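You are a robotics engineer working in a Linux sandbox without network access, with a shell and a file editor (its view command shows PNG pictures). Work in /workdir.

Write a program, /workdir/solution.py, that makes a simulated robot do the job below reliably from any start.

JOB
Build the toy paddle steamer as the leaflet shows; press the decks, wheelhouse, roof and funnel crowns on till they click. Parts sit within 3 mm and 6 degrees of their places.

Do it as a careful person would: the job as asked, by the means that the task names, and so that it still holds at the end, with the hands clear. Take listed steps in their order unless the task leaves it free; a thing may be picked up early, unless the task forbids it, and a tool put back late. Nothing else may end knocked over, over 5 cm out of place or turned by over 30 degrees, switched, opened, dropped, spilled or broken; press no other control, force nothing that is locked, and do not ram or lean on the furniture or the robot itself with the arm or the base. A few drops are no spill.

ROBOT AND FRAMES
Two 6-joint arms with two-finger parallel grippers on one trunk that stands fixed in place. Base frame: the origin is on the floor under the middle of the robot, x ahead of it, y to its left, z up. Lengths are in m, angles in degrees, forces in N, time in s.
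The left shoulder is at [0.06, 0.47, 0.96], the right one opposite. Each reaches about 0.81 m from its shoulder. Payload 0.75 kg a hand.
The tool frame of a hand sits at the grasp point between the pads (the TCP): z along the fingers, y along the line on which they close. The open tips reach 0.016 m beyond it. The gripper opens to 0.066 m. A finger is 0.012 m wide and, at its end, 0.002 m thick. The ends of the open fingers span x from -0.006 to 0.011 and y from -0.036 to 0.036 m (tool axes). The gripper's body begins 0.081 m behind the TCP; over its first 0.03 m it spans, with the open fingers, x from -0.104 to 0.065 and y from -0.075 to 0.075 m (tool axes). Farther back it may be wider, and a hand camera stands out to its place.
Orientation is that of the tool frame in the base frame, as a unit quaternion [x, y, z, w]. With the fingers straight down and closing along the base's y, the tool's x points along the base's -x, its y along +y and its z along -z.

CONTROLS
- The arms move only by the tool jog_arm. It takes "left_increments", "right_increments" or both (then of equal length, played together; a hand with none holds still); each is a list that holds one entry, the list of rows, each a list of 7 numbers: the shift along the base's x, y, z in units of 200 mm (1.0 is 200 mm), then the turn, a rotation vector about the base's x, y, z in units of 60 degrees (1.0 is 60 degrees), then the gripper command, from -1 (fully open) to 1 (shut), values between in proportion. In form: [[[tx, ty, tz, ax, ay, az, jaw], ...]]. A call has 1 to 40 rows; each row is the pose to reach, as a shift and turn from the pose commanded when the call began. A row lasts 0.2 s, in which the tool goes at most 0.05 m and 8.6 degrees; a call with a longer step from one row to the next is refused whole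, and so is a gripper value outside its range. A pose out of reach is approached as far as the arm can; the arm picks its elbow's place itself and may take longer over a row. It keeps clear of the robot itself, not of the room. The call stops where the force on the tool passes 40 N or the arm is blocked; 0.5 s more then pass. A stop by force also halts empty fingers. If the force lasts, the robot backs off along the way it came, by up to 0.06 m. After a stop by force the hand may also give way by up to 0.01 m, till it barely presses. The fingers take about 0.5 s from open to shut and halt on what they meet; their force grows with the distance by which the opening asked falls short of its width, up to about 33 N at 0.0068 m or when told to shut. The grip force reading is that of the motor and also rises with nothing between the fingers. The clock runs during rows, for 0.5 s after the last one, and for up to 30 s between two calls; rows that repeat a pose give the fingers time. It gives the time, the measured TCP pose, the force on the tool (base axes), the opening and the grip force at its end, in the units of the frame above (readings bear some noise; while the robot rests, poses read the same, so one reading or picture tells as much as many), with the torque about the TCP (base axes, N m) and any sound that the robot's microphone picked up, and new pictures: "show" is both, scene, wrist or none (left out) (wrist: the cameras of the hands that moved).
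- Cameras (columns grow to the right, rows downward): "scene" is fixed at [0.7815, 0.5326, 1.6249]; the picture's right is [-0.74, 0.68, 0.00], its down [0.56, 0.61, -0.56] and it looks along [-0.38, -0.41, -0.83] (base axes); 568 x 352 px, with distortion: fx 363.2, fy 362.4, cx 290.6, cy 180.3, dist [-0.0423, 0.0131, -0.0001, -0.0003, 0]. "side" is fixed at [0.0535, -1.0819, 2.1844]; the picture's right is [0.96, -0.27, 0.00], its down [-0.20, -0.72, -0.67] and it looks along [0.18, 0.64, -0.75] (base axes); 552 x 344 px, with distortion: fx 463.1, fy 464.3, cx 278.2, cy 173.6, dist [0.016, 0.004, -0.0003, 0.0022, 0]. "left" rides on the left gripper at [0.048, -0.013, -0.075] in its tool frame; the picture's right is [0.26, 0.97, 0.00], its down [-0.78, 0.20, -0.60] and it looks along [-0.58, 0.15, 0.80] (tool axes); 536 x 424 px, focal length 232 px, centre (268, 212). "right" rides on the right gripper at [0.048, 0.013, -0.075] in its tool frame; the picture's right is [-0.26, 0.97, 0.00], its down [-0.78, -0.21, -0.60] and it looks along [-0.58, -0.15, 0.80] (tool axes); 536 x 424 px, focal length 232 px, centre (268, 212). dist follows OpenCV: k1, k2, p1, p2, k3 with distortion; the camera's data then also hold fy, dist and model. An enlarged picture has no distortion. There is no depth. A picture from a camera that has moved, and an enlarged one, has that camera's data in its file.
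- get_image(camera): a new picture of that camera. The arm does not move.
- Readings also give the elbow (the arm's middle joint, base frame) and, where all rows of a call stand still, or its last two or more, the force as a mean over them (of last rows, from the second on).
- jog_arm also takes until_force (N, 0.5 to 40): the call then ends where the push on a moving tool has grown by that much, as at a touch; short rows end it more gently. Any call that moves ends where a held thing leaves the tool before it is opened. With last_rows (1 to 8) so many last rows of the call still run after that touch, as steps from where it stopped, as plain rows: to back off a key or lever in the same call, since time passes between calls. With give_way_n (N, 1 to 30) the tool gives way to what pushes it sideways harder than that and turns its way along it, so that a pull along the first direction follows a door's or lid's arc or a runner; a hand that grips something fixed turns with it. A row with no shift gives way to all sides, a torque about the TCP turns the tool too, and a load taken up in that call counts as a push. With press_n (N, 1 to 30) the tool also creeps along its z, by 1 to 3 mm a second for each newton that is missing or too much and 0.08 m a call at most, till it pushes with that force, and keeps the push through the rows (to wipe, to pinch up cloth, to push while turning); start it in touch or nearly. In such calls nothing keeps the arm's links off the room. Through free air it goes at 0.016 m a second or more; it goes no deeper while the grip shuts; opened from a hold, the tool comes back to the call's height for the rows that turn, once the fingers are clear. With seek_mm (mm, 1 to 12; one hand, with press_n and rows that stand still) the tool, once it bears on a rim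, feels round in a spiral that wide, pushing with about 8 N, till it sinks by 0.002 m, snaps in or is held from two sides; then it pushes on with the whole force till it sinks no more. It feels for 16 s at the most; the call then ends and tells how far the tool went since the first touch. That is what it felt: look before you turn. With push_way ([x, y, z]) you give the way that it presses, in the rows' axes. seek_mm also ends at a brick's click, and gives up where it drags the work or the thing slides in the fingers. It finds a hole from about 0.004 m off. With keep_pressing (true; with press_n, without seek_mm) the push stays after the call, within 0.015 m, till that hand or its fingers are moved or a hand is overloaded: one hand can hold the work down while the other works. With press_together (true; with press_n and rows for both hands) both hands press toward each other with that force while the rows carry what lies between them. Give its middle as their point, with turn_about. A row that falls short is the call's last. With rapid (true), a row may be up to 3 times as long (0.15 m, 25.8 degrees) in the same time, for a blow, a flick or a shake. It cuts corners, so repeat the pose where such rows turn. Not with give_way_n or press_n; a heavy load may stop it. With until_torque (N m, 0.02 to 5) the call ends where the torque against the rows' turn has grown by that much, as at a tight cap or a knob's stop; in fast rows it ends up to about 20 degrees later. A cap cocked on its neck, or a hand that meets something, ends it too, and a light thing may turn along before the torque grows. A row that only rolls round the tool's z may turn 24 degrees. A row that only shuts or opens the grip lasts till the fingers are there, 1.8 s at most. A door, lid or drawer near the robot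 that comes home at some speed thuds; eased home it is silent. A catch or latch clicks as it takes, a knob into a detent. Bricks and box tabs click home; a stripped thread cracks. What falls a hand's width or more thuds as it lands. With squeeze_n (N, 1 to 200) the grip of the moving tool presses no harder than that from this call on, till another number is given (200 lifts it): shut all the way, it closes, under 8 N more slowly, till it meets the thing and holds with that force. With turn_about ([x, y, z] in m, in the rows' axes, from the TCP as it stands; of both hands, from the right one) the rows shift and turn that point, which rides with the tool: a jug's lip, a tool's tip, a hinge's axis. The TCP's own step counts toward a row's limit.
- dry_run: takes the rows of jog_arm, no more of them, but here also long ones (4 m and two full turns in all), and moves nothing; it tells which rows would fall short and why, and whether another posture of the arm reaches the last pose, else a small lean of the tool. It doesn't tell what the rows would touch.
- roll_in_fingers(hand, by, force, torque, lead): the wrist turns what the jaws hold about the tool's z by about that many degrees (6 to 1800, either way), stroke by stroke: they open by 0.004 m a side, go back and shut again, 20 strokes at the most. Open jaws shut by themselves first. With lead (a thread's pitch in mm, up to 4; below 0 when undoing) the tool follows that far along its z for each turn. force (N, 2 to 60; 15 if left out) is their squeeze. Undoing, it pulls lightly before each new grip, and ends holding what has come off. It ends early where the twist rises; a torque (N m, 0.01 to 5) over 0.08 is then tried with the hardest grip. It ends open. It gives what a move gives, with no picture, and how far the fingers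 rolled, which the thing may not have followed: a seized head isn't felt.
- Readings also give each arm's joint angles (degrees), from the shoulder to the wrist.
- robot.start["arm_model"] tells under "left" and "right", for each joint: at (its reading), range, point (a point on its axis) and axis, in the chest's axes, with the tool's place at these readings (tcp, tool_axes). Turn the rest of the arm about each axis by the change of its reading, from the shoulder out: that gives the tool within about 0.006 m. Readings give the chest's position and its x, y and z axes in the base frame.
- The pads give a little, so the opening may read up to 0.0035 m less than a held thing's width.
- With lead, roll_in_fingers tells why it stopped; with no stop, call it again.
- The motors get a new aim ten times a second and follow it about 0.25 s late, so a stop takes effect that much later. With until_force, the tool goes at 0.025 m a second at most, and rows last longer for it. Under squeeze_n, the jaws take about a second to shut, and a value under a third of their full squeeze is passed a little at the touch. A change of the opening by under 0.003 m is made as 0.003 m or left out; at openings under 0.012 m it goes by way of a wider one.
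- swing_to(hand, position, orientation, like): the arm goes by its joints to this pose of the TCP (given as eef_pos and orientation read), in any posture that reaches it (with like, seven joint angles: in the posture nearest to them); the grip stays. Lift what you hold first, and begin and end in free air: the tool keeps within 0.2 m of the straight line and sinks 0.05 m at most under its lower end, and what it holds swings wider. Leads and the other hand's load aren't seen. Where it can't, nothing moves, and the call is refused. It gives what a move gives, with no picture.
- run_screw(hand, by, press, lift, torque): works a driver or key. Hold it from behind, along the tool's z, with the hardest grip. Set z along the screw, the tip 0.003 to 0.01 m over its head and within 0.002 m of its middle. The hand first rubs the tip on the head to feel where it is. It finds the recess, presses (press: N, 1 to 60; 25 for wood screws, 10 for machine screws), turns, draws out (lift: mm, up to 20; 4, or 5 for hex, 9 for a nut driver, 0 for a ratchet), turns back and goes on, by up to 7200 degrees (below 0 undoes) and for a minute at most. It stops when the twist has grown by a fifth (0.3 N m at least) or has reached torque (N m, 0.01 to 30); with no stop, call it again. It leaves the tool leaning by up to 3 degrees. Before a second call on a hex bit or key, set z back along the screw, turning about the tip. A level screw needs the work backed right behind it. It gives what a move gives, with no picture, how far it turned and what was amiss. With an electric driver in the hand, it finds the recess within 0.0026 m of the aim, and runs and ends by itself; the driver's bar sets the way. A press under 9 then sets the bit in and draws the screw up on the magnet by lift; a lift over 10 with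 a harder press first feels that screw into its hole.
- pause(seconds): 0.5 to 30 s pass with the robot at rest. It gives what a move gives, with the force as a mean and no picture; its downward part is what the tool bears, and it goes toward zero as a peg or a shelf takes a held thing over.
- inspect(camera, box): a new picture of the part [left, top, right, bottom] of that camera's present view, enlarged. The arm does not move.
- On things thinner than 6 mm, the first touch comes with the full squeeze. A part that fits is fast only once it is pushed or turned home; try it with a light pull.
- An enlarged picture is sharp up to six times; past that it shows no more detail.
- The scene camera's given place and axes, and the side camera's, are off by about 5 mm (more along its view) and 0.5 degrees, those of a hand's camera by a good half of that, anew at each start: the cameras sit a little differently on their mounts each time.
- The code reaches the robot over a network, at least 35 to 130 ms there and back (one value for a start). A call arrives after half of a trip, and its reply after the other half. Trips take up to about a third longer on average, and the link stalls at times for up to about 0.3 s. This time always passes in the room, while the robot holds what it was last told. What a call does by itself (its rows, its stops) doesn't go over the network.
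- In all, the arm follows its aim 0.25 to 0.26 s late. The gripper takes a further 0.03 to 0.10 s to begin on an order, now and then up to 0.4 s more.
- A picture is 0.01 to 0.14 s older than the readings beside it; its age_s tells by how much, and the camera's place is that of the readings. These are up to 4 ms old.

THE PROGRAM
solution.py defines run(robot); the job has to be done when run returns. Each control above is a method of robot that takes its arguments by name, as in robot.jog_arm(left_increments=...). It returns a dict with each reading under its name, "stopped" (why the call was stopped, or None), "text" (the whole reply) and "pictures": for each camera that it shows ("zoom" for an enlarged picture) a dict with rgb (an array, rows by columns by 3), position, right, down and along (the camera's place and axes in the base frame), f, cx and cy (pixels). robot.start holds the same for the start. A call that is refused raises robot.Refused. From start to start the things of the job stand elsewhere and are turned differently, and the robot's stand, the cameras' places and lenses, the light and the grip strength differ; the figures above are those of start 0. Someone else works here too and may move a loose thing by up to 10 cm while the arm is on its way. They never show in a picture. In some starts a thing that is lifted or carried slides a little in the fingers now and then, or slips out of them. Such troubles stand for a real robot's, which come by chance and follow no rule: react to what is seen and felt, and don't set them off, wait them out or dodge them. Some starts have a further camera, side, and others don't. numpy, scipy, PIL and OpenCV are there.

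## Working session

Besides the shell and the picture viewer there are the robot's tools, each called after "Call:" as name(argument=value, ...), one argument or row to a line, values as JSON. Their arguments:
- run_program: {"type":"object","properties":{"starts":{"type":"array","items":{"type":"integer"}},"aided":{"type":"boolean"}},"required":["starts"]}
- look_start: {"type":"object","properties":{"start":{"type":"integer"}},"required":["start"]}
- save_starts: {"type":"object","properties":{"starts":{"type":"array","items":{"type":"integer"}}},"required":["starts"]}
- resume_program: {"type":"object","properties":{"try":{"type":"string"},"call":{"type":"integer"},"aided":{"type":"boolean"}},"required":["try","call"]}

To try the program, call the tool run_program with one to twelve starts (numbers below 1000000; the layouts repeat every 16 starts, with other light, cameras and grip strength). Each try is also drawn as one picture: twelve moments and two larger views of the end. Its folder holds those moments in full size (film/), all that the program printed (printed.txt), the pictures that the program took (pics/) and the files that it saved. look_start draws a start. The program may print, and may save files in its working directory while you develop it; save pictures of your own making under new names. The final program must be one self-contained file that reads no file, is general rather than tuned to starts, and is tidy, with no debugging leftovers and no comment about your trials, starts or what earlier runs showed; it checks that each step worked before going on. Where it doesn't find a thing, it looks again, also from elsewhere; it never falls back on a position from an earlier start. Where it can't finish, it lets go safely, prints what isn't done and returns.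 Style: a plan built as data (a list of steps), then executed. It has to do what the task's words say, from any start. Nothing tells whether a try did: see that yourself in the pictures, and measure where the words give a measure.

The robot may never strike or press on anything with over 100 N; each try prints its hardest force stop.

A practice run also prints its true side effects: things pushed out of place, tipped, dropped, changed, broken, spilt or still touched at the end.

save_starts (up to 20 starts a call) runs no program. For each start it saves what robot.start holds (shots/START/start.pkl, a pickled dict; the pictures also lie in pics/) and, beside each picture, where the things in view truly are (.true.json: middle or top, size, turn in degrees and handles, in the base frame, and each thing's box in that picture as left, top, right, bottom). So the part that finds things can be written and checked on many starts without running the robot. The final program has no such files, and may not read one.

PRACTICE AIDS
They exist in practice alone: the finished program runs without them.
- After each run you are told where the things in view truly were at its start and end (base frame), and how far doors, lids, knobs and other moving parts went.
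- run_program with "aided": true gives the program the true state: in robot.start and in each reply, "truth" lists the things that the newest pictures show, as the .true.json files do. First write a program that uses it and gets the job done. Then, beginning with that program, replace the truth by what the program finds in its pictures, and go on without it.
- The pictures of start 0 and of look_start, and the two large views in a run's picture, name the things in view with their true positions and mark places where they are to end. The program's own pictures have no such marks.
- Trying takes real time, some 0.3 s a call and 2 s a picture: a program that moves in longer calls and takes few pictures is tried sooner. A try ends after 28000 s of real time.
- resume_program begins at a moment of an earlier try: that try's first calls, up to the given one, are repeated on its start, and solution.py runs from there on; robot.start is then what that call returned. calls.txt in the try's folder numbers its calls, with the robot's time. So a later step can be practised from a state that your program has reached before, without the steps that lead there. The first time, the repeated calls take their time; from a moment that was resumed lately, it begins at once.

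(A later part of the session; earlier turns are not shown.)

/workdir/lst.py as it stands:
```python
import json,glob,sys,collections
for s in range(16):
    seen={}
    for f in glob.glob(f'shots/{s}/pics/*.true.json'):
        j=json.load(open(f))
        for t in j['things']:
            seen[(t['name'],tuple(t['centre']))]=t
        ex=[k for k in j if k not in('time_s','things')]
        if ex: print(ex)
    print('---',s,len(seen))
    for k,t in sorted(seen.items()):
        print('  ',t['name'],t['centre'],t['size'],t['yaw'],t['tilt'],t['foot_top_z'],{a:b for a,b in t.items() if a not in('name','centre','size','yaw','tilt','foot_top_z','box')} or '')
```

Call:
run_program(
  starts=[7],
)

```text
start 7: the program ran to its end; ended at 5 s after 15 calls; force stops 0; side effects: none; picture: runs/003_start7/film.png
truly, at the start (base frame, m): boat hull middle [0.467, 0.041, 0.758], turned -91.0 degrees; ballast bar middle [0.54, 0.149, 0.741], turned 88.0 degrees; clockwork motor middle [0.31, 0.111, 0.744], turned -151.0 degrees; paddle wheel middle [0.37, -0.023, 0.758], turned -74.0 degrees; deck pillar middle [0.421, 0.4, 0.754], turned -17.0 degrees; deck pillar middle [0.395, 0.156, 0.754], turned -79.0 degrees; deck pillar middle [0.256, 0.369, 0.754], turned 18.0 degrees; deck pillar middle [0.554, 0.069, 0.754], turned 136.0 degrees; boat funnel middle [0.364, 0.045, 0.756], turned 171.0 degrees; boat funnel middle [0.555, 0.006, 0.756], turned 166.0 degrees; boat saloon middle [0.442, 0.327, 0.747], turned -88.0 degrees; boat mast middle [0.372, 0.383, 0.785], turned -90.0 degrees; boat flag middle [0.294, 0.368, 0.743], turned 72.0 degrees; life ring middle [0.373, 0.253, 0.763], turned -90.0 degrees; main deck middle [0.514, 0.385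, 0.743], turned 98.0 degrees; funnel crown middle [0.553, -0.429, 0.741], turned -112.0 degrees
truly, at the end (base frame, m): boat hull middle [0.467, 0.041, 0.758], turned -91.0 degrees; ballast bar middle [0.54, 0.149, 0.741], turned 88.0 degrees; clockwork motor middle [0.31, 0.111, 0.744], turned -151.0 degrees; paddle wheel middle [0.37, -0.023, 0.758], turned -74.0 degrees; deck pillar middle [0.421, 0.4, 0.754], turned -17.0 degrees; deck pillar middle [0.395, 0.156, 0.754], turned -79.0 degrees; deck pillar middle [0.256, 0.369, 0.754], turned 18.0 degrees; deck pillar middle [0.554, 0.069, 0.754], turned 136.0 degrees; boat funnel middle [0.364, 0.045, 0.756], turned 171.0 degrees; boat funnel middle [0.555, 0.006, 0.756], turned 166.0 degrees; boat saloon middle [0.442, 0.327, 0.747], turned -88.0 degrees; boat mast middle [0.372, 0.383, 0.785], turned -90.0 degrees; boat flag middle [0.294, 0.368, 0.743], turned 72.0 degrees; life ring middle [0.373, 0.253, 0.763], turned -90.0 degrees; main deck middle [0.514, 0.385, 0.743], turned 98.0 degrees; funnel crown middle [0.553, -0.429, 0.741], turned -112.0 degrees
/workdir/runs/003_start7 2
3.0928287506103516 5.96 times; it has an f, cx and cy of its own
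```

```bash
cd /workdir; ls runs/003_start7/pics; cat > stitch.py <<'E'
import cv2,json,glob,numpy as np,sys
d=sys.argv[1]
M=np.zeros((424*6,536*6,3),np.uint8)
for f in sorted(glob.glob(d+'/pics/*_zoom.png')):
    j=json.load(open(f[:-3]+'json')); im=cv2.imread(f)
    s=231.5*6/j['f']
    A=np.array([[s,0,268*6-s*j['cx']],[0,s,212*6-s*j['cy']]])
    cv2.warpAffine(im,A,M.shape[1::-1],M,borderMode=cv2.BORDER_TRANSPARENT)
ys,xs=np.nonzero(M.max(2)); M=M[ys.min():ys.max(),xs.min():xs.max()]
cv2.imwrite('v/a.png',M[::-1,::-1])
E
python3 stitch.py runs/003_start7
```

```text
000_left.json
000_left.png
000_right.json
000_right.png
000_scene.json
000_scene.png
000_side.json
000_side.png
001_left.json
001_left.png
003_left.json
003_left.png
004_zoom.json
004_zoom.png
005_zoom.json
005_zoom.png
006_zoom.json
006_zoom.png
007_zoom.json
007_zoom.png
008_zoom.json
008_zoom.png
009_zoom.json
009_zoom.png
010_zoom.json
010_zoom.png
011_zoom.json
011_zoom.png
012_zoom.json
012_zoom.png
013_zoom.json
013_zoom.png
014_zoom.json
014_zoom.png
015_zoom.json
015_zoom.png
```

View /workdir/v/a.png

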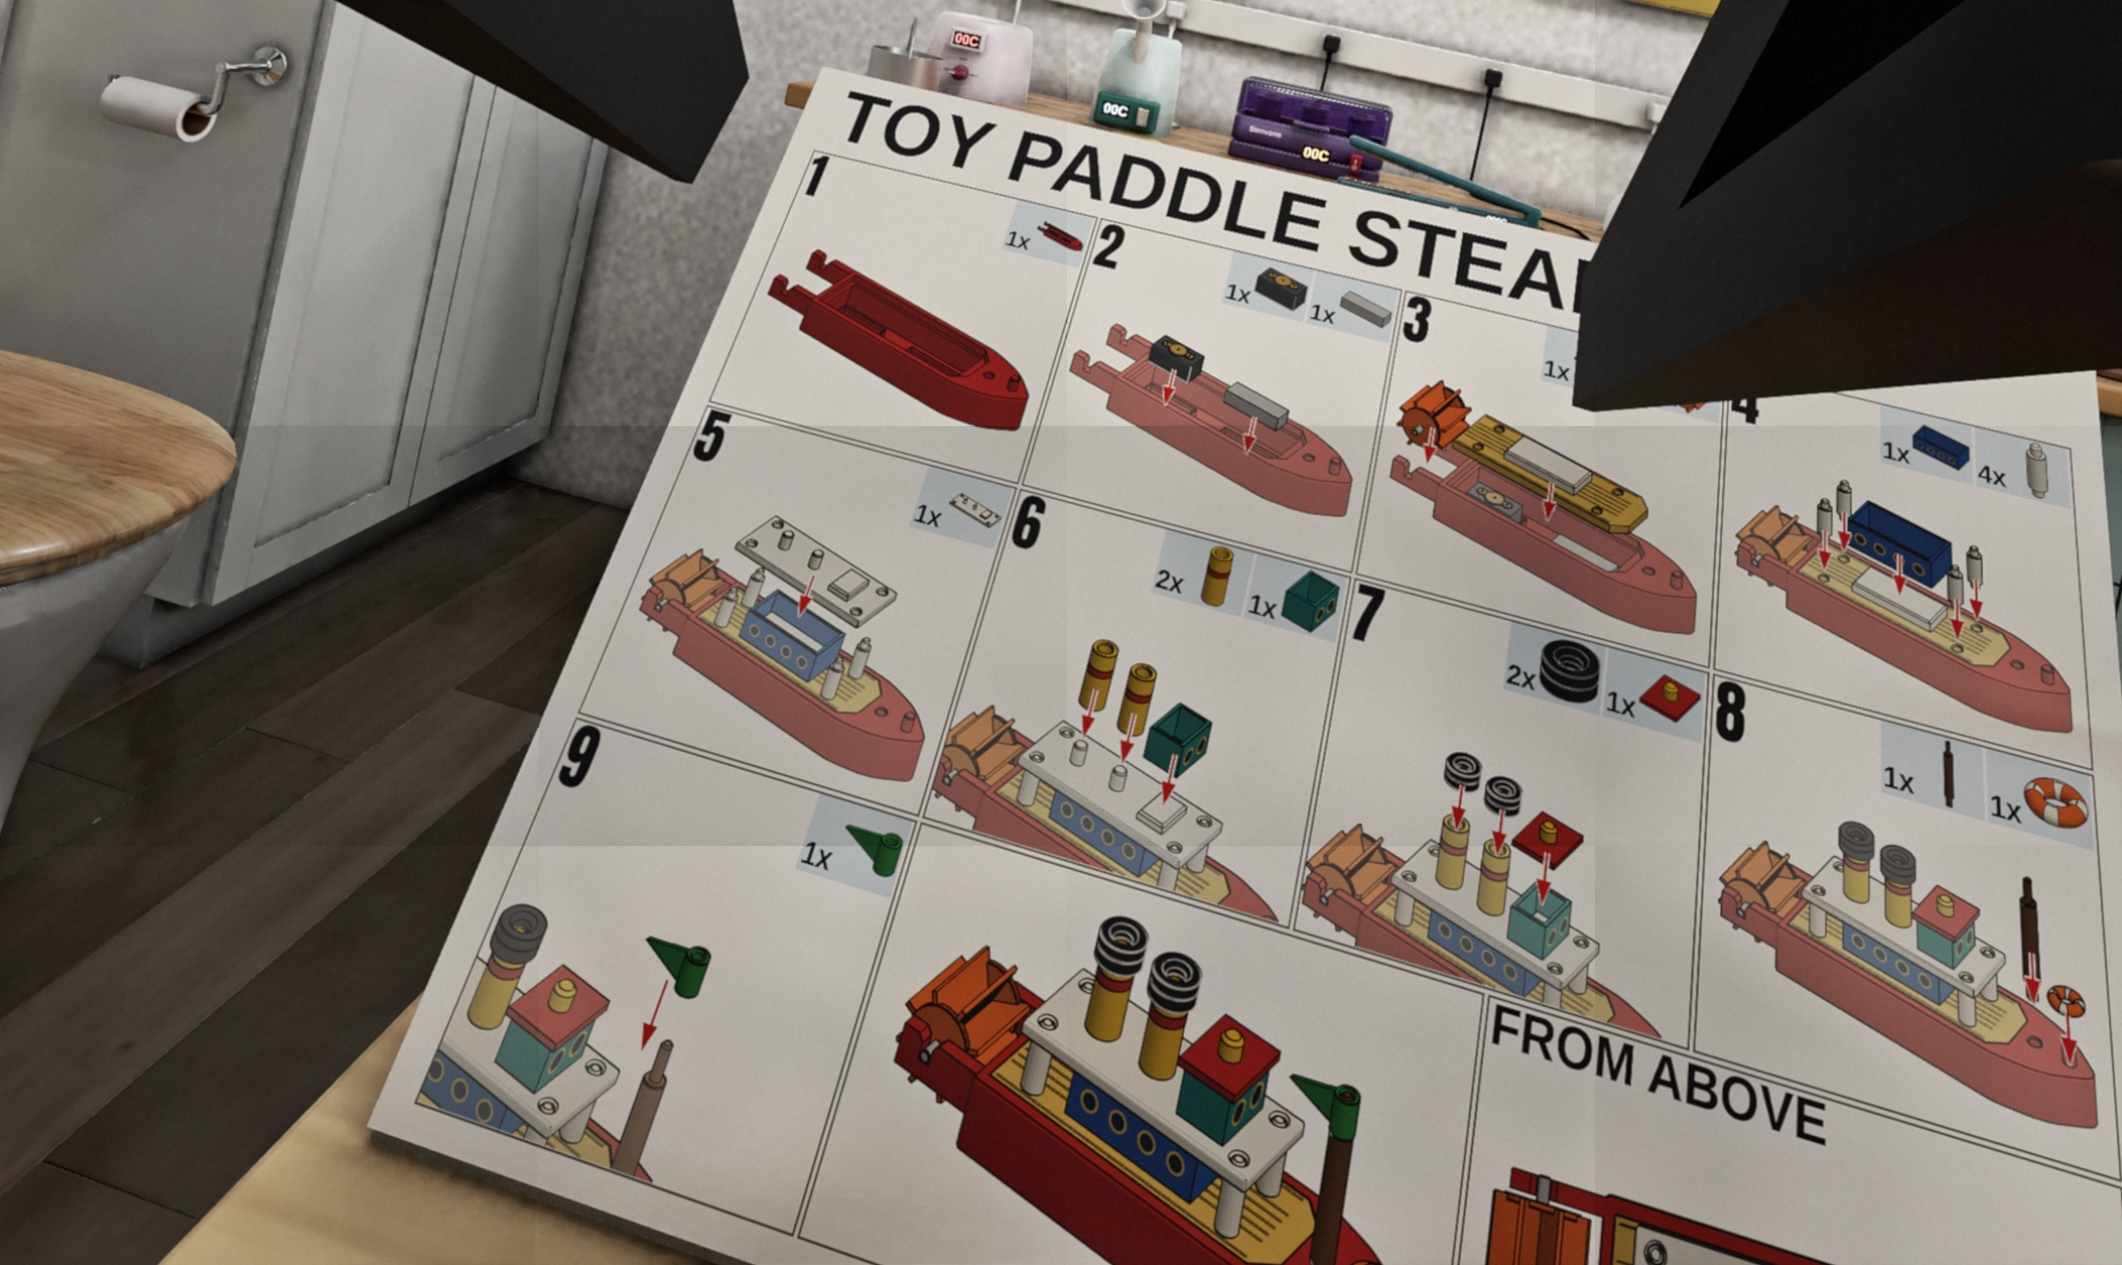

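```bash
cd /workdir; python3 lst.py | grep -E "flag|hull|---|mast|main deck" | cut -c1-100 | paste - - - - - | sed 's/\[0.[0-9]*, 0.0[0-9]*, 0.0[0-9]*\] //g; s/  */ /g; s/boat //g' ; for s in $(seq 0 15); do python3 - <<E
import pickle
d=pickle.load(open('shots/$s/start.pkl','rb'))
print($s,d['left_eef_pos'],d['right_eef_pos'],d['chest position'],{c:(p['f'],p['rgb'].shape[:2]) for c,p in d['pictures'].items()})
E
done
cat > dev.py <<'E'
import numpy as np, cv2, time, pickle
from scipy.spatial.transform import Rotation as Rot
def Rz(a): return Rot.from_euler('z',a,degrees=True).as_matrix()
def Ry(a): return Rot.from_euler('y',a,degrees=True).as_matrix()
def Rx(a): return Rot.from_euler('x',a,degrees=True).as_matrix()
DOWN=np.diag([-1.,1,-1])
def ori(yaw,tilt=0): return Rz(yaw)@Ry(-tilt)@DOWN
class Bot:
    def __init__(s,robot):
        s.r=robot; s.last=robot.start; s.log=[]
        s.cmd={h:(np.array(s.last[h+'_eef_pos']),Rot.from_quat(s.last[h+'_orientation']).as_matrix()) for h in('left','right')}
        s.jaw={'left':-1,'right':-1}
    def pose(s,h): return np.array(s.last[h+'_eef_pos']),Rot.from_quat(s.last[h+'_orientation']).as_matrix()
    def go(s,h,p,R=None,jaw=None,step=0.04,hold=0,**kw):
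        p0,R0=s.cmd[h]; p=np.array(p,float); R=R0 if R is None else R
        if jaw is not None: s.jaw[h]=jaw
        rv=np.degrees(Rot.from_matrix(R@R0.T).as_rotvec()); d=p-p0
        n=int(max(1,np.ceil(np.linalg.norm(d)/step),np.ceil(np.linalg.norm(rv)/8)))
        rows=[[*map(float,d*min(1,i/n)/0.2),*map(float,rv*min(1,i/n)/60),s.jaw[h]] for i in range(1,n+1+hold)]
        s.last=s.r.jog_arm(**{h+'_increments':[rows]},**kw); s.cmd[h]=(p,R)
        if s.last['stopped']: print('STOP',s.last['stopped'])
        return s.last
    def pic(s,h,box=None,tag=None):
        r=s.r.get_image(camera=h) if box is None else s.r.inspect(camera=h,box=[int(b) for b in box])
        p=dict(list(r['pictures'].values())[0]); p['hand']=h; p['tag']=tag; p['box']=box
        p['read']={k:v for k,v in s.last.items() if k not in('pictures','text')}; p['cmd']=dict(s.cmd)
        s.log.append(p); return p
    def save(s,n='log.pkl'): pickle.dump((s.r.start,s.log),open(n,'wb'))
E
cat > solution.py <<'E'
import sys; sys.path.insert(0,'/workdir')
from dev import *
def run(robot):
    b=Bot(robot)
    b.go('left',[0.42,0.27,1.06],ori(-14,48))
    robot.pause(seconds=1)
    print(robot.get_image(camera='left').keys())
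    for y in range(0,210,70):
        for x in range(60,440,88):
            r=robot.inspect(camera='left',box=[x,y,x+90,y+71])
    print(r.keys())
E
```

```text
--- 0 16	 flag [0.265, 0.329, 0.748] 170.0 0 [0.739, 0.757] 	 hull [0.538, 0.08, 0.763] -77.0 0 [0.739, 0.787] 	 mast [0.362, 0.385, 0.79] -76.0 0 [0.743, 0.837] 	 main deck [0.498, 0.397, 0.747] -77.0 0 [0.739, 0.756] 
--- 1 16	 flag [0.611, 0.2, 0.76] 121.0 0 [0.751, 0.769] 	 hull [0.476, -0.125, 0.767] -100.0 0 [0.743, 0.791] 	 mast [0.442, 0.245, 0.794] -100.0 0 [0.747, 0.841] 	 main deck [0.566, 0.148, 0.751] -100.0 0 [0.743, 0.76] 
--- 2 16	 flag [0.511, 0.296, 0.762] 91.0 10 [0.75, 0.774] 	 hull [0.529, -0.032, 0.766] -96.0 0 [0.742, 0.79] 	 mast [0.343, 0.326, 0.793] -83.0 0 [0.746, 0.84] 	 main deck [0.521, 0.253, 0.75] -78.0 0 [0.742, 0.759] 
--- 3 16	 flag [0.584, 0.034, 0.753] -158.0 0 [0.744, 0.762] 	 hull [0.499, -0.125, 0.768] -102.0 0 [0.744, 0.792] 	 mast [0.472, 0.257, 0.795] -108.0 0 [0.748, 0.842] 	 main deck [0.603, 0.149, 0.752] -94.0 0 [0.744, 0.761] 
--- 4 16	 flag [0.705, 0.172, 0.749] 93.0 54 [0.734, 0.765] 	 hull [0.567, -0.097, 0.767] -100.0 0 [0.743, 0.791] 	 mast [0.556, 0.232, 0.794] -94.0 0 [0.747, 0.841] 	 main deck [0.641, 0.147, 0.751] -99.0 0 [0.743, 0.76] 
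--- 5 16	 flag [0.568, 0.108, 0.742] -33.0 0 [0.733, 0.751] 	 hull [0.507, -0.119, 0.757] -104.0 0 [0.733, 0.781] 	 mast [0.475, 0.25, 0.784] -101.0 0 [0.737, 0.831] 	 main deck [0.615, 0.176, 0.741] 92.0 0 [0.733, 0.75] 
--- 6 16	 flag [0.553, 0.276, 0.76] -7.0 0 [0.751, 0.769] 	 hull [0.505, -0.033, 0.758] -93.0 0 [0.734, 0.782] 	 mast [0.395, 0.282, 0.785] -103.0 0 [0.738, 0.832] 	 main deck [0.573, 0.289, 0.743] -97.0 0 [0.734, 0.751] 
--- 7 16	 flag [0.294, 0.368, 0.743] 72.0 0 [0.734, 0.752] 	 hull [0.467, 0.041, 0.758] -91.0 0 [0.734, 0.782] 	 mast [0.372, 0.383, 0.785] -90.0 0 [0.738, 0.832] 	 main deck [0.514, 0.385, 0.743] 98.0 0 [0.734, 0.751] 
--- 8 16	 flag [0.578, 0.078, 0.751] -72.0 0 [0.742, 0.76] 	 hull [0.503, -0.08, 0.766] -85.0 0 [0.742, 0.79] 	 mast [0.406, 0.287, 0.793] -90.0 0 [0.746, 0.84] 	 main deck [0.542, 0.22, 0.751] -96.0 0 [0.742, 0.759] 
--- 9 16	 flag [0.412, 0.324, 0.739] -52.0 90 [0.73, 0.748] 	 hull [0.526, 0.036, 0.758] -85.0 0 [0.734, 0.782] 	 mast [0.302, 0.354, 0.785] -73.0 0 [0.738, 0.832] 	 main deck [0.462, 0.335, 0.743] 115.0 0 [0.734, 0.751] 
--- 10 16	 flag [0.444, 0.17, 0.765] -141.0 0 [0.756, 0.774] 	 hull [0.587, -0.136, 0.762] -79.0 0 [0.738, 0.786] 	 mast [0.483, 0.177, 0.789] -105.0 0 [0.742, 0.836] 	 main deck [0.638, 0.144, 0.747] -93.0 0 [0.738, 0.755] 
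--- 11 16	 flag [0.413, 0.393, 0.747] 163.0 0 [0.738, 0.756] 	 hull [0.573, -0.141, 0.762] -91.0 0 [0.738, 0.786] 	 mast [0.459, 0.306, 0.789] -93.0 0 [0.742, 0.836] 	 main deck [0.606, 0.254, 0.746] -89.0 0 [0.738, 0.755] 
--- 12 16	 flag [0.499, 0.22, 0.745] -147.0 0 [0.736, 0.754] 	 hull [0.53, 0.02, 0.76] -88.0 0 [0.736, 0.784] 	 mast [0.413, 0.358, 0.787] -87.0 0 [0.74, 0.834] 	 main deck [0.563, 0.294, 0.745] -90.0 0 [0.736, 0.753] 
--- 13 16	 flag [0.3, 0.199, 0.742] -106.0 0 [0.733, 0.751] 	 hull [0.501, -0.041, 0.757] -95.0 0 [0.733, 0.781] 	 mast [0.421, 0.298, 0.784] -96.0 0 [0.737, 0.831] 	 main deck [0.56, 0.244, 0.742] -93.0 0 [0.733, 0.75] 
--- 14 16	 flag [0.581, 0.286, 0.763] -36.0 0 [0.754, 0.772] 	 hull [0.557, -0.167, 0.761] 76.0 0 [0.737, 0.785] 	 mast [0.427, 0.296, 0.788] -95.0 0 [0.741, 0.835] 	 main deck [0.583, 0.259, 0.746] -94.0 0 [0.737, 0.754] 
--- 15 16	 flag [0.481, 0.204, 0.757] 174.0 0 [0.748, 0.766] 	 hull [0.509, -0.033, 0.772] -88.0 0 [0.748, 0.796] 	 mast [0.401, 0.3, 0.799] -88.0 0 [0.752, 0.846] 	 main deck [0.551, 0.235, 0.757] 92.0 0 [0.748, 0.765] 
0 [0.3945, 0.2609, 1.0587] [0.2796, -0.0705, 1.0539] [-0.0, 0.0, 0.9601] {'scene': (363.2, (352, 568)), 'right': (231.5, (424, 536)), 'left': (231.5, (424, 536)), 'side': (463.1, (344, 552))}
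1 [0.3882, 0.1526, 0.9594] [0.3127, -0.1644, 1.0783] [-0.0, -0.0002, 0.9599] {'scene': (403.9, (352, 568)), 'right': (231.5, (424, 536)), 'left': (231.5, (424, 536)), 'side': (463.1, (344, 552))}
2 [0.3446, 0.0778, 1.0203] [0.3601, -0.2116, 1.0159] [0.0001, 0.0002, 0.9599] {'scene': (405.8, (352, 568)), 'right': (231.5, (424, 536)), 'left': (231.5, (424, 536)), 'side': (463.1, (344, 552))}
3 [0.3392, 0.098, 1.0377] [0.4114, -0.2547, 1.0203] [-0.0001, 0.0001, 0.9601] {'scene': (374.6, (352, 568)), 'right': (231.5, (424, 536)), 'left': (231.5, (424, 536)), 'side': (420.7, (344, 552))}
4 [0.2791, 0.0767, 1.0789] [0.4267, -0.2986, 1.0431] [-0.0001, 0.0002, 0.9599] {'scene': (391.9, (352, 568)), 'right': (231.5, (424, 536)), 'left': (231.5, (424, 536)), 'side': (463.1, (344, 552))}
5 [0.347, 0.065, 1.0034] [0.365, -0.2028, 1.0389] [-0.0001, -0.0, 0.96] {'scene': (448.8, (352, 568)), 'right': (231.5, (424, 536)), 'left': (231.5, (424, 536)), 'side': (463.1, (344, 552))}
6 [0.3438, 0.0806, 1.0214] [0.4536, -0.2826, 0.9789] [-0.0, 0.0001, 0.96] {'scene': (457.2, (352, 568)), 'right': (231.5, (424, 536)), 'left': (231.5, (424, 536)), 'side': (463.1, (344, 552))}
7 [0.3311, 0.2561, 1.0481] [0.3499, -0.0294, 1.0047] [0.0001, 0.0002, 0.9601] {'scene': (457.2, (352, 568)), 'right': (231.5, (424, 536)), 'left': (231.5, (424, 536)), 'side': (463.1, (344, 552))}
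8 [0.3508, 0.0363, 0.9999] [0.3024, -0.1836, 1.0694] [0.0001, 0.0002, 0.96] {'scene': (394.5, (352, 568)), 'right': (231.5, (424, 536)), 'left': (231.5, (424, 536)), 'side': (359.3, (344, 552))}
9 [0.2658, 0.1153, 1.0682] [0.3906, -0.1435, 0.9508] [-0.0, -0.0001, 0.96] {'scene': (457.2, (352, 568)), 'right': (231.5, (424, 536)), 'left': (231.5, (424, 536)), 'side': (463.1, (344, 552))}
10 [0.3491, 0.0495, 0.955] [0.3987, -0.3566, 1.0709] [0.0001, -0.0001, 0.9599] {'scene': (363.8, (352, 568)), 'right': (231.5, (424, 536)), 'left': (231.5, (424, 536)), 'side': (463.1, (344, 552))}
11 [0.3275, 0.132, 1.0075] [0.33, -0.1252, 1.0313] [-0.0, -0.0001, 0.9599] {'scene': (329.8, (352, 568)), 'right': (231.5, (424, 536)), 'left': (231.5, (424, 536)), 'side': (463.1, (344, 552))}
12 [0.3203, 0.1502, 1.0056] [0.2679, -0.1081, 1.072] [0.0, 0.0, 0.96] {'scene': (331.2, (352, 568)), 'right': (231.5, (424, 536)), 'left': (231.5, (424, 536)), 'side': (453.5, (344, 552))}
13 [0.276, 0.0879, 1.0516] [0.3588, -0.2125, 0.974] [0.0001, 0.0, 0.9601] {'scene': (395.0, (352, 568)), 'right': (231.5, (424, 536)), 'left': (231.5, (424, 536)), 'side': (419.0, (344, 552))}
14 [0.3459, 0.0722, 1.0258] [0.3635, -0.2046, 0.9888] [-0.0001, 0.0001, 0.9599] {'scene': (457.2, (352, 568)), 'right': (231.5, (424, 536)), 'left': (231.5, (424, 536)), 'side': (353.5, (344, 552))}
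15 [0.3393, 0.0963, 0.9943] [0.3575, -0.2173, 1.0524] [-0.0002, 0.0, 0.96] {'scene': (457.2, (352, 568)), 'right': (231.5, (424, 536)), 'left': (231.5, (424, 536)), 'side': (422.1, (344, 552))}
```

Call:
run_program(
  starts=[7],
)

```text
start 7: the program ran to its end; ended at 5 s after 18 calls; force stops 0; side effects: none; picture: runs/004_start7/film.png
truly, at the start (base frame, m): boat hull middle [0.467, 0.041, 0.758], turned -91.0 degrees; ballast bar middle [0.54, 0.149, 0.741], turned 88.0 degrees; clockwork motor middle [0.31, 0.111, 0.744], turned -151.0 degrees; paddle wheel middle [0.37, -0.023, 0.758], turned -74.0 degrees; deck pillar middle [0.421, 0.4, 0.754], turned -17.0 degrees; deck pillar middle [0.395, 0.156, 0.754], turned -79.0 degrees; deck pillar middle [0.256, 0.369, 0.754], turned 18.0 degrees; deck pillar middle [0.554, 0.069, 0.754], turned 136.0 degrees; boat funnel middle [0.364, 0.045, 0.756], turned 171.0 degrees; boat funnel middle [0.555, 0.006, 0.756], turned 166.0 degrees; boat saloon middle [0.442, 0.327, 0.747], turned -88.0 degrees; boat mast middle [0.372, 0.383, 0.785], turned -90.0 degrees; boat flag middle [0.294, 0.368, 0.743], turned 72.0 degrees; life ring middle [0.373, 0.253, 0.763], turned -90.0 degrees; main deck middle [0.514, 0.385, 0.743], turned 98.0 degrees; funnel crown middle [0.553, -0.429, 0.741], turned -112.0 degrees
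truly, at the end (base frame, m): boat hull middle [0.467, 0.041, 0.758], turned -91.0 degrees; ballast bar middle [0.54, 0.149, 0.741], turned 88.0 degrees; clockwork motor middle [0.31, 0.111, 0.744], turned -151.0 degrees; paddle wheel middle [0.37, -0.023, 0.758], turned -74.0 degrees; deck pillar middle [0.421, 0.4, 0.754], turned -17.0 degrees; deck pillar middle [0.395, 0.156, 0.754], turned -79.0 degrees; deck pillar middle [0.256, 0.369, 0.754], turned 18.0 degrees; deck pillar middle [0.554, 0.069, 0.754], turned 136.0 degrees; boat funnel middle [0.364, 0.045, 0.756], turned 171.0 degrees; boat funnel middle [0.555, 0.006, 0.756], turned 166.0 degrees; boat saloon middle [0.442, 0.327, 0.747], turned -88.0 degrees; boat mast middle [0.372, 0.383, 0.785], turned -90.0 degrees; boat flag middle [0.294, 0.368, 0.743], turned 72.0 degrees; life ring middle [0.373, 0.253, 0.763], turned -90.0 degrees; main deck middle [0.514, 0.385, 0.743], turned 98.0 degrees; funnel crown middle [0.553, -0.429, 0.741], turned -112.0 degrees
dict_keys(['stopped', 'text', 'taken', 'pictures'])
dict_keys(['stopped', 'text', '5.96 times; it has an f, cx and cy of its own', 'pictures'])
```

Call:
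save_starts(
  starts=[16,20,36,25,41,30,17,26],
)

```text
shots/16: start.pkl, pics/000_scene.true.json, pics/000_right.true.json, pics/000_left.true.json, pics/000_side.true.json
shots/20: start.pkl, pics/000_scene.true.json, pics/000_right.true.json, pics/000_left.true.json, pics/000_side.true.json
shots/36: start.pkl, pics/000_scene.true.json, pics/000_right.true.json, pics/000_left.true.json, pics/000_side.true.json
shots/25: start.pkl, pics/000_scene.true.json, pics/000_right.true.json, pics/000_left.true.json, pics/000_side.true.json
shots/41: start.pkl, pics/000_scene.true.json, pics/000_right.true.json, pics/000_left.true.json, pics/000_side.true.json
shots/30: start.pkl, pics/000_scene.true.json, pics/000_right.true.json, pics/000_left.true.json, pics/000_side.true.json
shots/17: start.pkl, pics/000_scene.true.json, pics/000_right.true.json, pics/000_left.true.json, pics/000_side.true.json
shots/26: start.pkl, pics/000_scene.true.json, pics/000_right.true.json, pics/000_left.true.json, pics/000_side.true.json
```

```bash
cd /workdir; python3 stitch.py runs/004_start7; sed -i 's/for s in range(16):/for s in ([int(a) for a in sys.argv[1:]] or range(16)):/' lst.py; python3 lst.py 0 16 4 20 36 9 25 41 14 30 1 17 10 26| grep -E "flag|hull|---|mast|main deck" | cut -c1-100 | paste - - - - - | sed 's/\[0.[0-9]*, 0.0[0-9]*, 0.0[0-9]*\] //g; s/  */ /g; s/boat //g'; python3 -c "
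import cv2
a=cv2.imread('v/a.png'); print(a.shape); cv2.imwrite('v/b.png',cv2.resize(a,None,fx=0.7,fy=0.7,interpolation=cv2.INTER_AREA))"
```

```text
--- 0 16	 flag [0.265, 0.329, 0.748] 170.0 0 [0.739, 0.757] 	 hull [0.538, 0.08, 0.763] -77.0 0 [0.739, 0.787] 	 mast [0.362, 0.385, 0.79] -76.0 0 [0.743, 0.837] 	 main deck [0.498, 0.397, 0.747] -77.0 0 [0.739, 0.756] 
--- 16 16	 flag [0.265, 0.329, 0.743] 170.0 0 [0.734, 0.752] 	 hull [0.538, 0.081, 0.758] -77.0 0 [0.734, 0.782] 	 mast [0.362, 0.385, 0.785] -76.0 0 [0.738, 0.832] 	 main deck [0.498, 0.397, 0.742] -77.0 0 [0.734, 0.751] 
--- 4 16	 flag [0.705, 0.172, 0.749] 93.0 54 [0.734, 0.765] 	 hull [0.567, -0.097, 0.767] -100.0 0 [0.743, 0.791] 	 mast [0.556, 0.232, 0.794] -94.0 0 [0.747, 0.841] 	 main deck [0.641, 0.147, 0.751] -99.0 0 [0.743, 0.76] 
--- 20 16	 flag [0.705, 0.172, 0.737] 93.0 54 [0.722, 0.753] 	 hull [0.567, -0.097, 0.755] -100.0 0 [0.731, 0.779] 	 mast [0.556, 0.232, 0.782] -94.0 0 [0.735, 0.829] 	 main deck [0.641, 0.147, 0.739] -99.0 0 [0.731, 0.748] 
--- 36 16	 flag [0.705, 0.172, 0.749] 93.0 54 [0.734, 0.765] 	 hull [0.567, -0.097, 0.767] -100.0 0 [0.743, 0.791] 	 mast [0.556, 0.232, 0.794] -94.0 0 [0.747, 0.841] 	 main deck [0.641, 0.147, 0.751] -99.0 0 [0.743, 0.76] 
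--- 9 16	 flag [0.412, 0.324, 0.739] -52.0 90 [0.73, 0.748] 	 hull [0.526, 0.036, 0.758] -85.0 0 [0.734, 0.782] 	 mast [0.302, 0.354, 0.785] -73.0 0 [0.738, 0.832] 	 main deck [0.462, 0.335, 0.743] 115.0 0 [0.734, 0.751] 
--- 25 16	 flag [0.412, 0.324, 0.747] -52.0 90 [0.738, 0.756] 	 hull [0.526, 0.036, 0.767] -85.0 0 [0.743, 0.791] 	 mast [0.302, 0.354, 0.794] -73.0 0 [0.747, 0.841] 	 main deck [0.462, 0.335, 0.752] 115.0 0 [0.743, 0.76] 
--- 41 16	 flag [0.412, 0.324, 0.75] -52.0 90 [0.741, 0.759] 	 hull [0.526, 0.036, 0.769] -85.0 0 [0.745, 0.793] 	 mast [0.302, 0.354, 0.796] -73.0 0 [0.749, 0.843] 	 main deck [0.462, 0.335, 0.754] 115.0 0 [0.745, 0.762] 
--- 14 16	 flag [0.581, 0.286, 0.763] -36.0 0 [0.754, 0.772] 	 hull [0.557, -0.167, 0.761] 76.0 0 [0.737, 0.785] 	 mast [0.427, 0.296, 0.788] -95.0 0 [0.741, 0.835] 	 main deck [0.583, 0.259, 0.746] -94.0 0 [0.737, 0.754] 
--- 30 16	 flag [0.581, 0.286, 0.776] -36.0 0 [0.767, 0.785] 	 hull [0.557, -0.167, 0.774] 76.0 0 [0.75, 0.798] 	 mast [0.427, 0.296, 0.801] -95.0 0 [0.754, 0.848] 	 main deck [0.583, 0.259, 0.758] -94.0 0 [0.75, 0.767] 
--- 1 16	 flag [0.611, 0.2, 0.76] 121.0 0 [0.751, 0.769] 	 hull [0.476, -0.125, 0.767] -100.0 0 [0.743, 0.791] 	 mast [0.442, 0.245, 0.794] -100.0 0 [0.747, 0.841] 	 main deck [0.566, 0.148, 0.751] -100.0 0 [0.743, 0.76] 
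--- 17 16	 flag [0.611, 0.2, 0.764] 121.0 0 [0.755, 0.773] 	 hull [0.476, -0.125, 0.771] -100.0 0 [0.747, 0.795] 	 mast [0.442, 0.245, 0.798] -100.0 0 [0.751, 0.845] 	 main deck [0.567, 0.148, 0.755] -100.0 0 [0.747, 0.764] 
--- 10 16	 flag [0.444, 0.17, 0.765] -141.0 0 [0.756, 0.774] 	 hull [0.587, -0.136, 0.762] -79.0 0 [0.738, 0.786] 	 mast [0.483, 0.177, 0.789] -105.0 0 [0.742, 0.836] 	 main deck [0.638, 0.144, 0.747] -93.0 0 [0.738, 0.755] 
--- 26 16	 flag [0.444, 0.17, 0.772] -141.0 0 [0.763, 0.781] 	 hull [0.587, -0.136, 0.769] -79.0 0 [0.745, 0.793] 	 mast [0.483, 0.177, 0.796] -105.0 0 [0.749, 0.843] 	 main deck [0.638, 0.144, 0.754] -93.0 0 [0.745, 0.762] 
(1265, 2650, 3)
```

View /workdir/v/b.png

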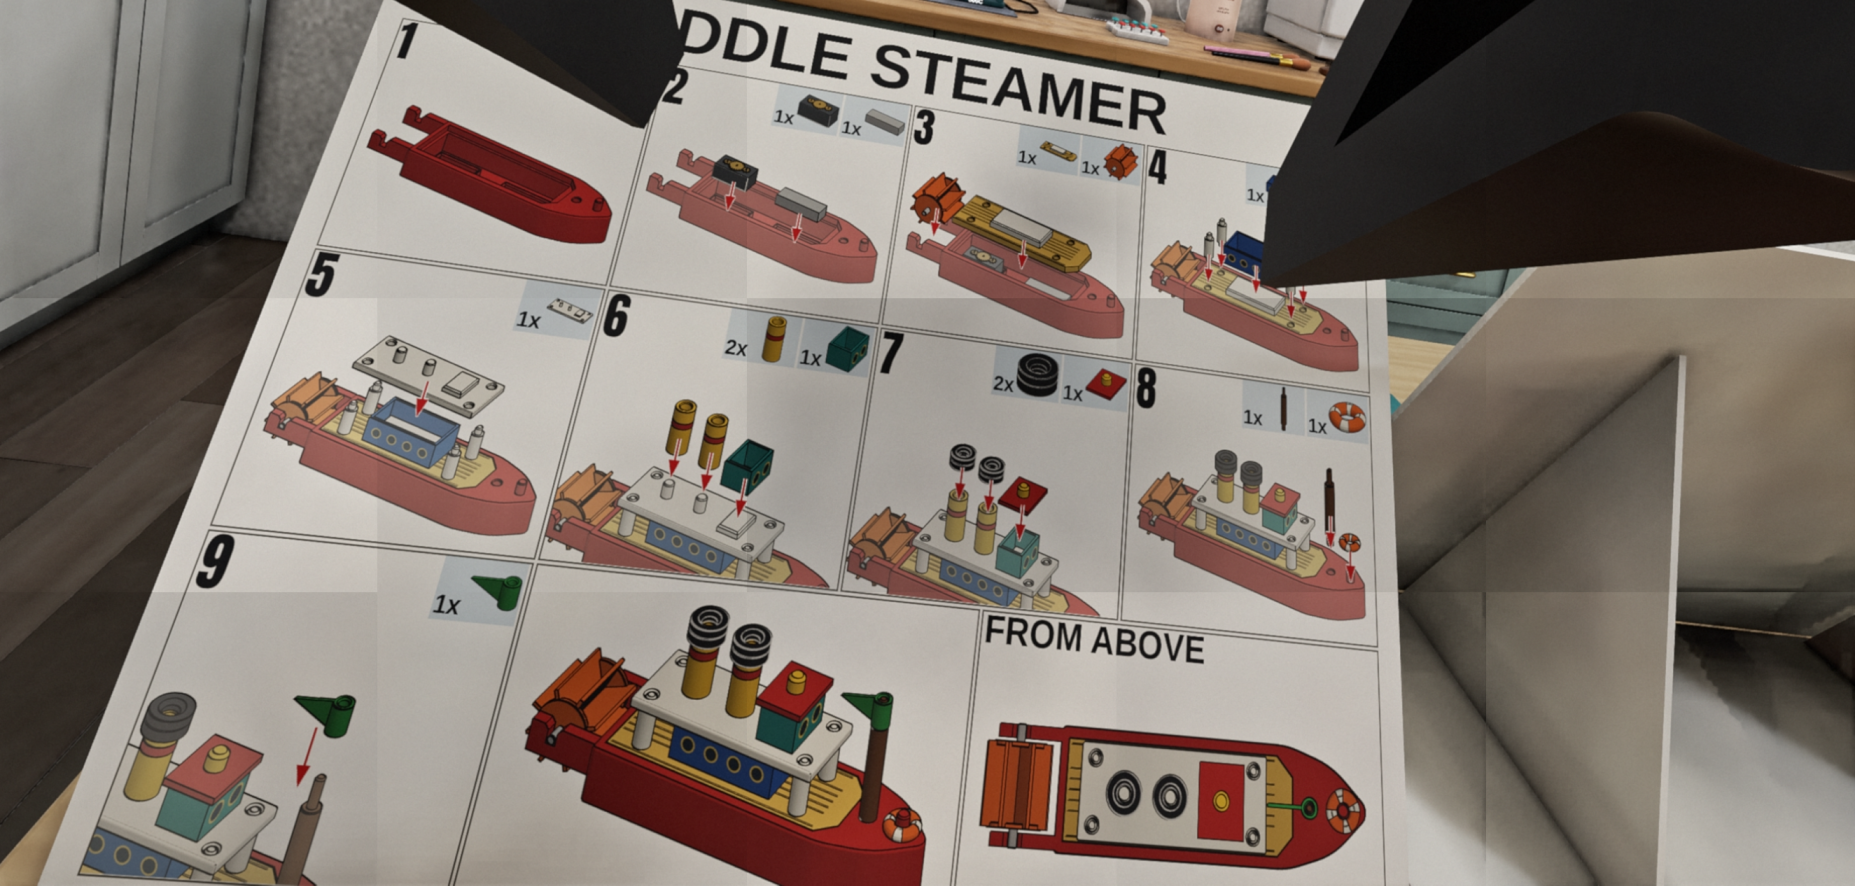

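```bash
cd /workdir; cat >> dev.py <<'E'
def proj(p,X):
    d=np.asarray(X,float)-p['position']; z=d@p['along']
    return np.stack([p['cx']+p['f']*(d@p['right'])/z,p['cy']+p['f']*(d@p['down'])/z],-1)
def hit(p,uv,z):
    d=p['along']+p['right']*(uv[0]-p['cx'])/p['f']+p['down']*(uv[1]-p['cy'])/p['f']
    return p['position']+d*(z-p['position'][2])/d[2]
def box_at(uv,zoom):
    w,h=536/zoom,424/zoom
    x=np.clip(uv[0]-w/2,0,536-w); y=np.clip(uv[1]-h/2,0,424-h)
    return [round(x),round(y),round(x+w),round(y+h)]
E
python3 - <<'E'
from dev import *
d=pickle.load(open('shots/7/start.pkl','rb'))
p=d['pictures']['side']; cv2.imwrite('v/a.png',cv2.resize(np.hstack([d['pictures']['right']['rgb'],d['pictures']['left']['rgb']])[:,:,::-1],None,fx=1.5,fy=1.5))
E
```

```text
(no output)
```

View /workdir/v/a.png

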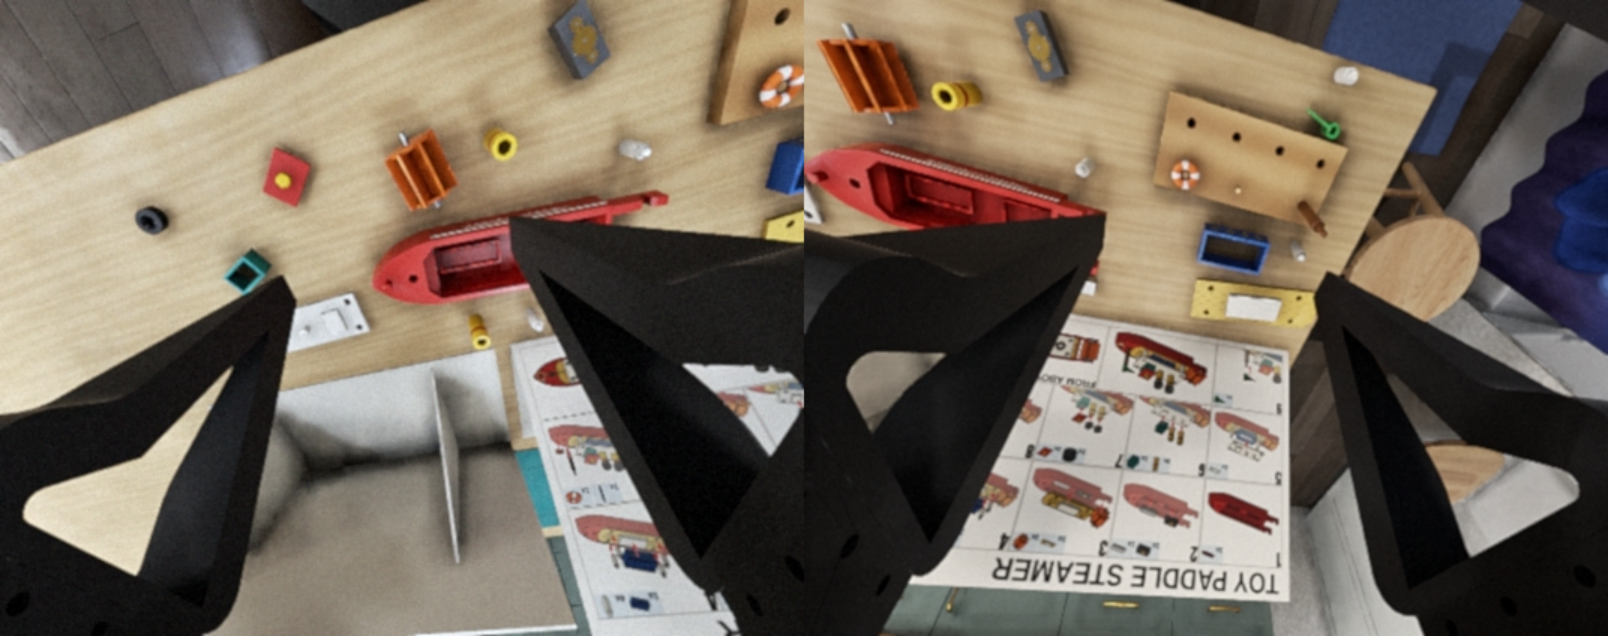

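```bash
cd /workdir; cat >> dev.py <<'E'
SH={'left':np.array([0.06,0.47,0.96]),'right':np.array([0.06,-0.47,0.96])}
def fk(h,q):
    m=-1 if h=='left' else 1
    q1,q2,_,q4,q5,q6,q7=q
    R=Rz(m*q1)@Ry(q2); p=SH[h]+R@[0.05955,0,0.3]
    R=R@Ry(q4-90); p=p+R@[0.3,0,0]
    R=R@Rx(m*q5)@Ry(q6)@Rx(m*q7); p=p+R@[0.1998,0,0]
    return p,R@np.array([[0,0,1.],[0,1,0],[-1,0,0]])
def reach(h,p,R): return np.linalg.norm(np.array(p)-0.2*R[:,2]-SH[h])
E
python3 - <<'E'
from dev import *
for s in (0,7,9):
  d=pickle.load(open(f'shots/{s}/start.pkl','rb'))
  for h in('left','right'):
    m=d['arm_model'][h]; p,R=fk(h,m['at']); print((p-d[h+'_eef_pos']).round(4),(p-[0,0,.96]-m['tcp']).round(4),np.abs(R.T-m['tool_axes']).max())
    c=d['pictures'][h]; print('  ',(R.T@(c['position']-d[h+'_eef_pos'])).round(4),(R.T@np.array([c['right'],c['down'],c['along']]).T).T.round(4).tolist())
d=pickle.load(open(f'shots/7/start.pkl','rb'))
p=d['pictures']['right']
for n,uv in dict(crown=(152,220),roof=(287,178),house=(246,272),upper=(320,322),funnel=(502,146)).items(): print(n,hit(p,np.array(uv)/1.5,0.745))
E
```

```text
[-0.0002  0.     -0.    ] [-0.  0. -0.] 0.0008268066124817799
   [ 0.0471 -0.0123 -0.0739] [[0.2553, 0.9668, 0.0004], [-0.7746, 0.2049, -0.5984], [-0.5785, 0.1525, 0.8013]]
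[-0.0002 -0.0001  0.    ] [-0.0002  0.     -0.0001] 0.0008589725189387474
   [ 0.0475  0.0135 -0.0735] [[-0.2582, 0.9662, -0.001], [-0.774, -0.2074, -0.5984], [-0.5781, -0.1537, 0.8013]]
[-0.0002 -0.     -0.0001] [-0.0001 -0.     -0.    ] 0.0009779728789634863
   [ 0.0474 -0.0126 -0.0735] [[0.2575, 0.9663, 0.0013], [-0.7759, 0.2076, -0.5957], [-0.5759, 0.1524, 0.8032]]
[-0.0001 -0.     -0.0001] [-0.0001 -0.     -0.0001] 0.0008751217743827432
   [ 0.0475  0.0138 -0.0735] [[-0.2563, 0.9667, 0.0015], [-0.776, -0.2049, -0.5966], [-0.5763, -0.154, 0.8026]]
[-0.0001  0.0001  0.0001] [-0.0001 -0.     -0.    ] 0.0007895817207563514
   [ 0.0468 -0.0123 -0.0737] [[0.2552, 0.9669, -0.0007], [-0.7752, 0.2041, -0.5978], [-0.578, 0.1532, 0.8016]]
[-0.0001  0.0002  0.    ] [-0.0001  0.     -0.0001] 0.0008952365353388607
   [ 0.0473  0.0139 -0.0735] [[-0.2582, 0.9661, -0.0016], [-0.7745, -0.208, -0.5974], [-0.5775, -0.1529, 0.802]]
crown [ 0.36122706 -0.29753794  0.745     ]
roof [ 0.35705107 -0.1469961   0.745     ]
house [ 0.43710969 -0.2344203   0.745     ]
upper [ 0.52012897 -0.18097155  0.745     ]
funnel [0.37799449 0.04728908 0.745     ]
```

```bash
cd /workdir; cat > solution.py <<'E'
import sys; sys.path.insert(0,'/workdir')
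from dev import *
Z=0.734
T={'right':[('crown',(0.35,-0.298,.007),3),('house',(0.425,-0.235,.014),3),('upper',(0.508,-0.2,.005),1.6),('roof',(0.345,-0.148,.007),3),('wheel',(0.37,-0.023,.024),2.2),('bow',(0.465,-0.06,.035),1.8),('mid',(0.466,0.02,.025),1.8),('funnel',(0.364,0.045,.022),3)],
'left':[('motor',(0.31,0.111,.01),3),('pillar',(0.395,0.156,.02),3),('stern',(0.47,0.14,.03),1.8),('mid',(0.466,0.06,.025),1.8),('ring',(0.373,0.253,.03),3),('saloon',(0.442,0.327,.013),2.2),('main',(0.514,0.385,.01),1.5),('mast',(0.372,0.383,.06),2),('flag',(0.294,0.368,.009),3.5)]}
def run(robot):
    b=Bot(robot)
    b.go('left',[0.33,0.4,1.05],ori(0))
    for h in ('right','left'):
        for n,c,zoom in T[h]:
            c=np.array(c)+[0,0,Z]
            az=np.degrees(np.arctan2(*(c-SH[h])[1::-1]))
            for dy,tilt in((0,0),(-65,25),(0,35),(65,25)):
                R=ori(az+dy,tilt)
                p=c-R@[0.01,0,0.05]
                zmin=Z+(0.125 if n in('saloon','main','mast','flag','ring') else 0.075)
                if p[2]<zmin: p=p-R[:,2]*(zmin-p[2])/-R[2,2]
                if reach(h,p,R)>0.6: print('skip',n,dy); continue
                b.go(h,p,R,hold=2)
                w=b.pic(h,tag=n)
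                b.pic(h,box_at(proj(w,c),zoom),tag=n)
        b.go(h,[0.33,SH[h][1]*0.85,1.05],ori(0))
    b.save()
E
```

```text
(no output)
```

Call:
run_program(
  starts=[7],
)

```text
start 7: the program ran to its end; ended at 149 s after 195 calls; force stops 0; side effects: none; picture: runs/006_start7/film.png
truly, at the start (base frame, m): boat hull middle [0.467, 0.041, 0.758], turned -91.0 degrees; ballast bar middle [0.54, 0.149, 0.741], turned 88.0 degrees; clockwork motor middle [0.31, 0.111, 0.744], turned -151.0 degrees; paddle wheel middle [0.37, -0.023, 0.758], turned -74.0 degrees; deck pillar middle [0.421, 0.4, 0.754], turned -17.0 degrees; deck pillar middle [0.395, 0.156, 0.754], turned -79.0 degrees; deck pillar middle [0.256, 0.369, 0.754], turned 18.0 degrees; deck pillar middle [0.554, 0.069, 0.754], turned 136.0 degrees; boat funnel middle [0.364, 0.045, 0.756], turned 171.0 degrees; boat funnel middle [0.555, 0.006, 0.756], turned 166.0 degrees; boat saloon middle [0.442, 0.327, 0.747], turned -88.0 degrees; boat mast middle [0.372, 0.383, 0.785], turned -90.0 degrees; boat flag middle [0.294, 0.368, 0.743], turned 72.0 degrees; life ring middle [0.373, 0.253, 0.763], turned -90.0 degrees; main deck middle [0.514, 0.385, 0.743], turned 98.0 degrees; funnel crown middle [0.553, -0.429, 0.741], turned -112.0 degrees
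truly, at the end (base frame, m): boat hull middle [0.384, 0.133, 0.758], turned -127.0 degrees; ballast bar middle [0.54, 0.149, 0.741], turned 88.0 degrees; clockwork motor middle [0.302, 0.116, 0.744], turned -138.0 degrees; paddle wheel middle [0.353, -0.028, 0.758], turned -34.0 degrees; deck pillar middle [0.421, 0.4, 0.754], turned -17.0 degrees; boat funnel middle [0.287, 0.056, 0.756], turned -176.0 degrees; boat funnel middle [0.555, 0.006, 0.756], turned 166.0 degrees; boat saloon middle [0.442, 0.327, 0.747], turned -88.0 degrees; boat mast middle [0.39, 0.368, 0.785], turned -89.0 degrees; boat flag middle [0.294, 0.368, 0.743], turned 72.0 degrees; life ring middle [0.367, 0.24, 0.763], turned -87.0 degrees; main deck middle [0.514, 0.385, 0.743], turned 98.0 degrees; funnel crown middle [0.553, -0.429, 0.741], turned -112.0 degrees; funnel crown middle [0.356, -0.297, 0.741], turned -151.0 degrees; upper deck middle [0.516, -0.192, 0.744], turned 95.0 degrees; wheelhouse middle [0.429, -0.226, 0.746], turned -152.0 degrees
skip mid 0
skip mid -65
skip mid 65
skip funnel 0
```

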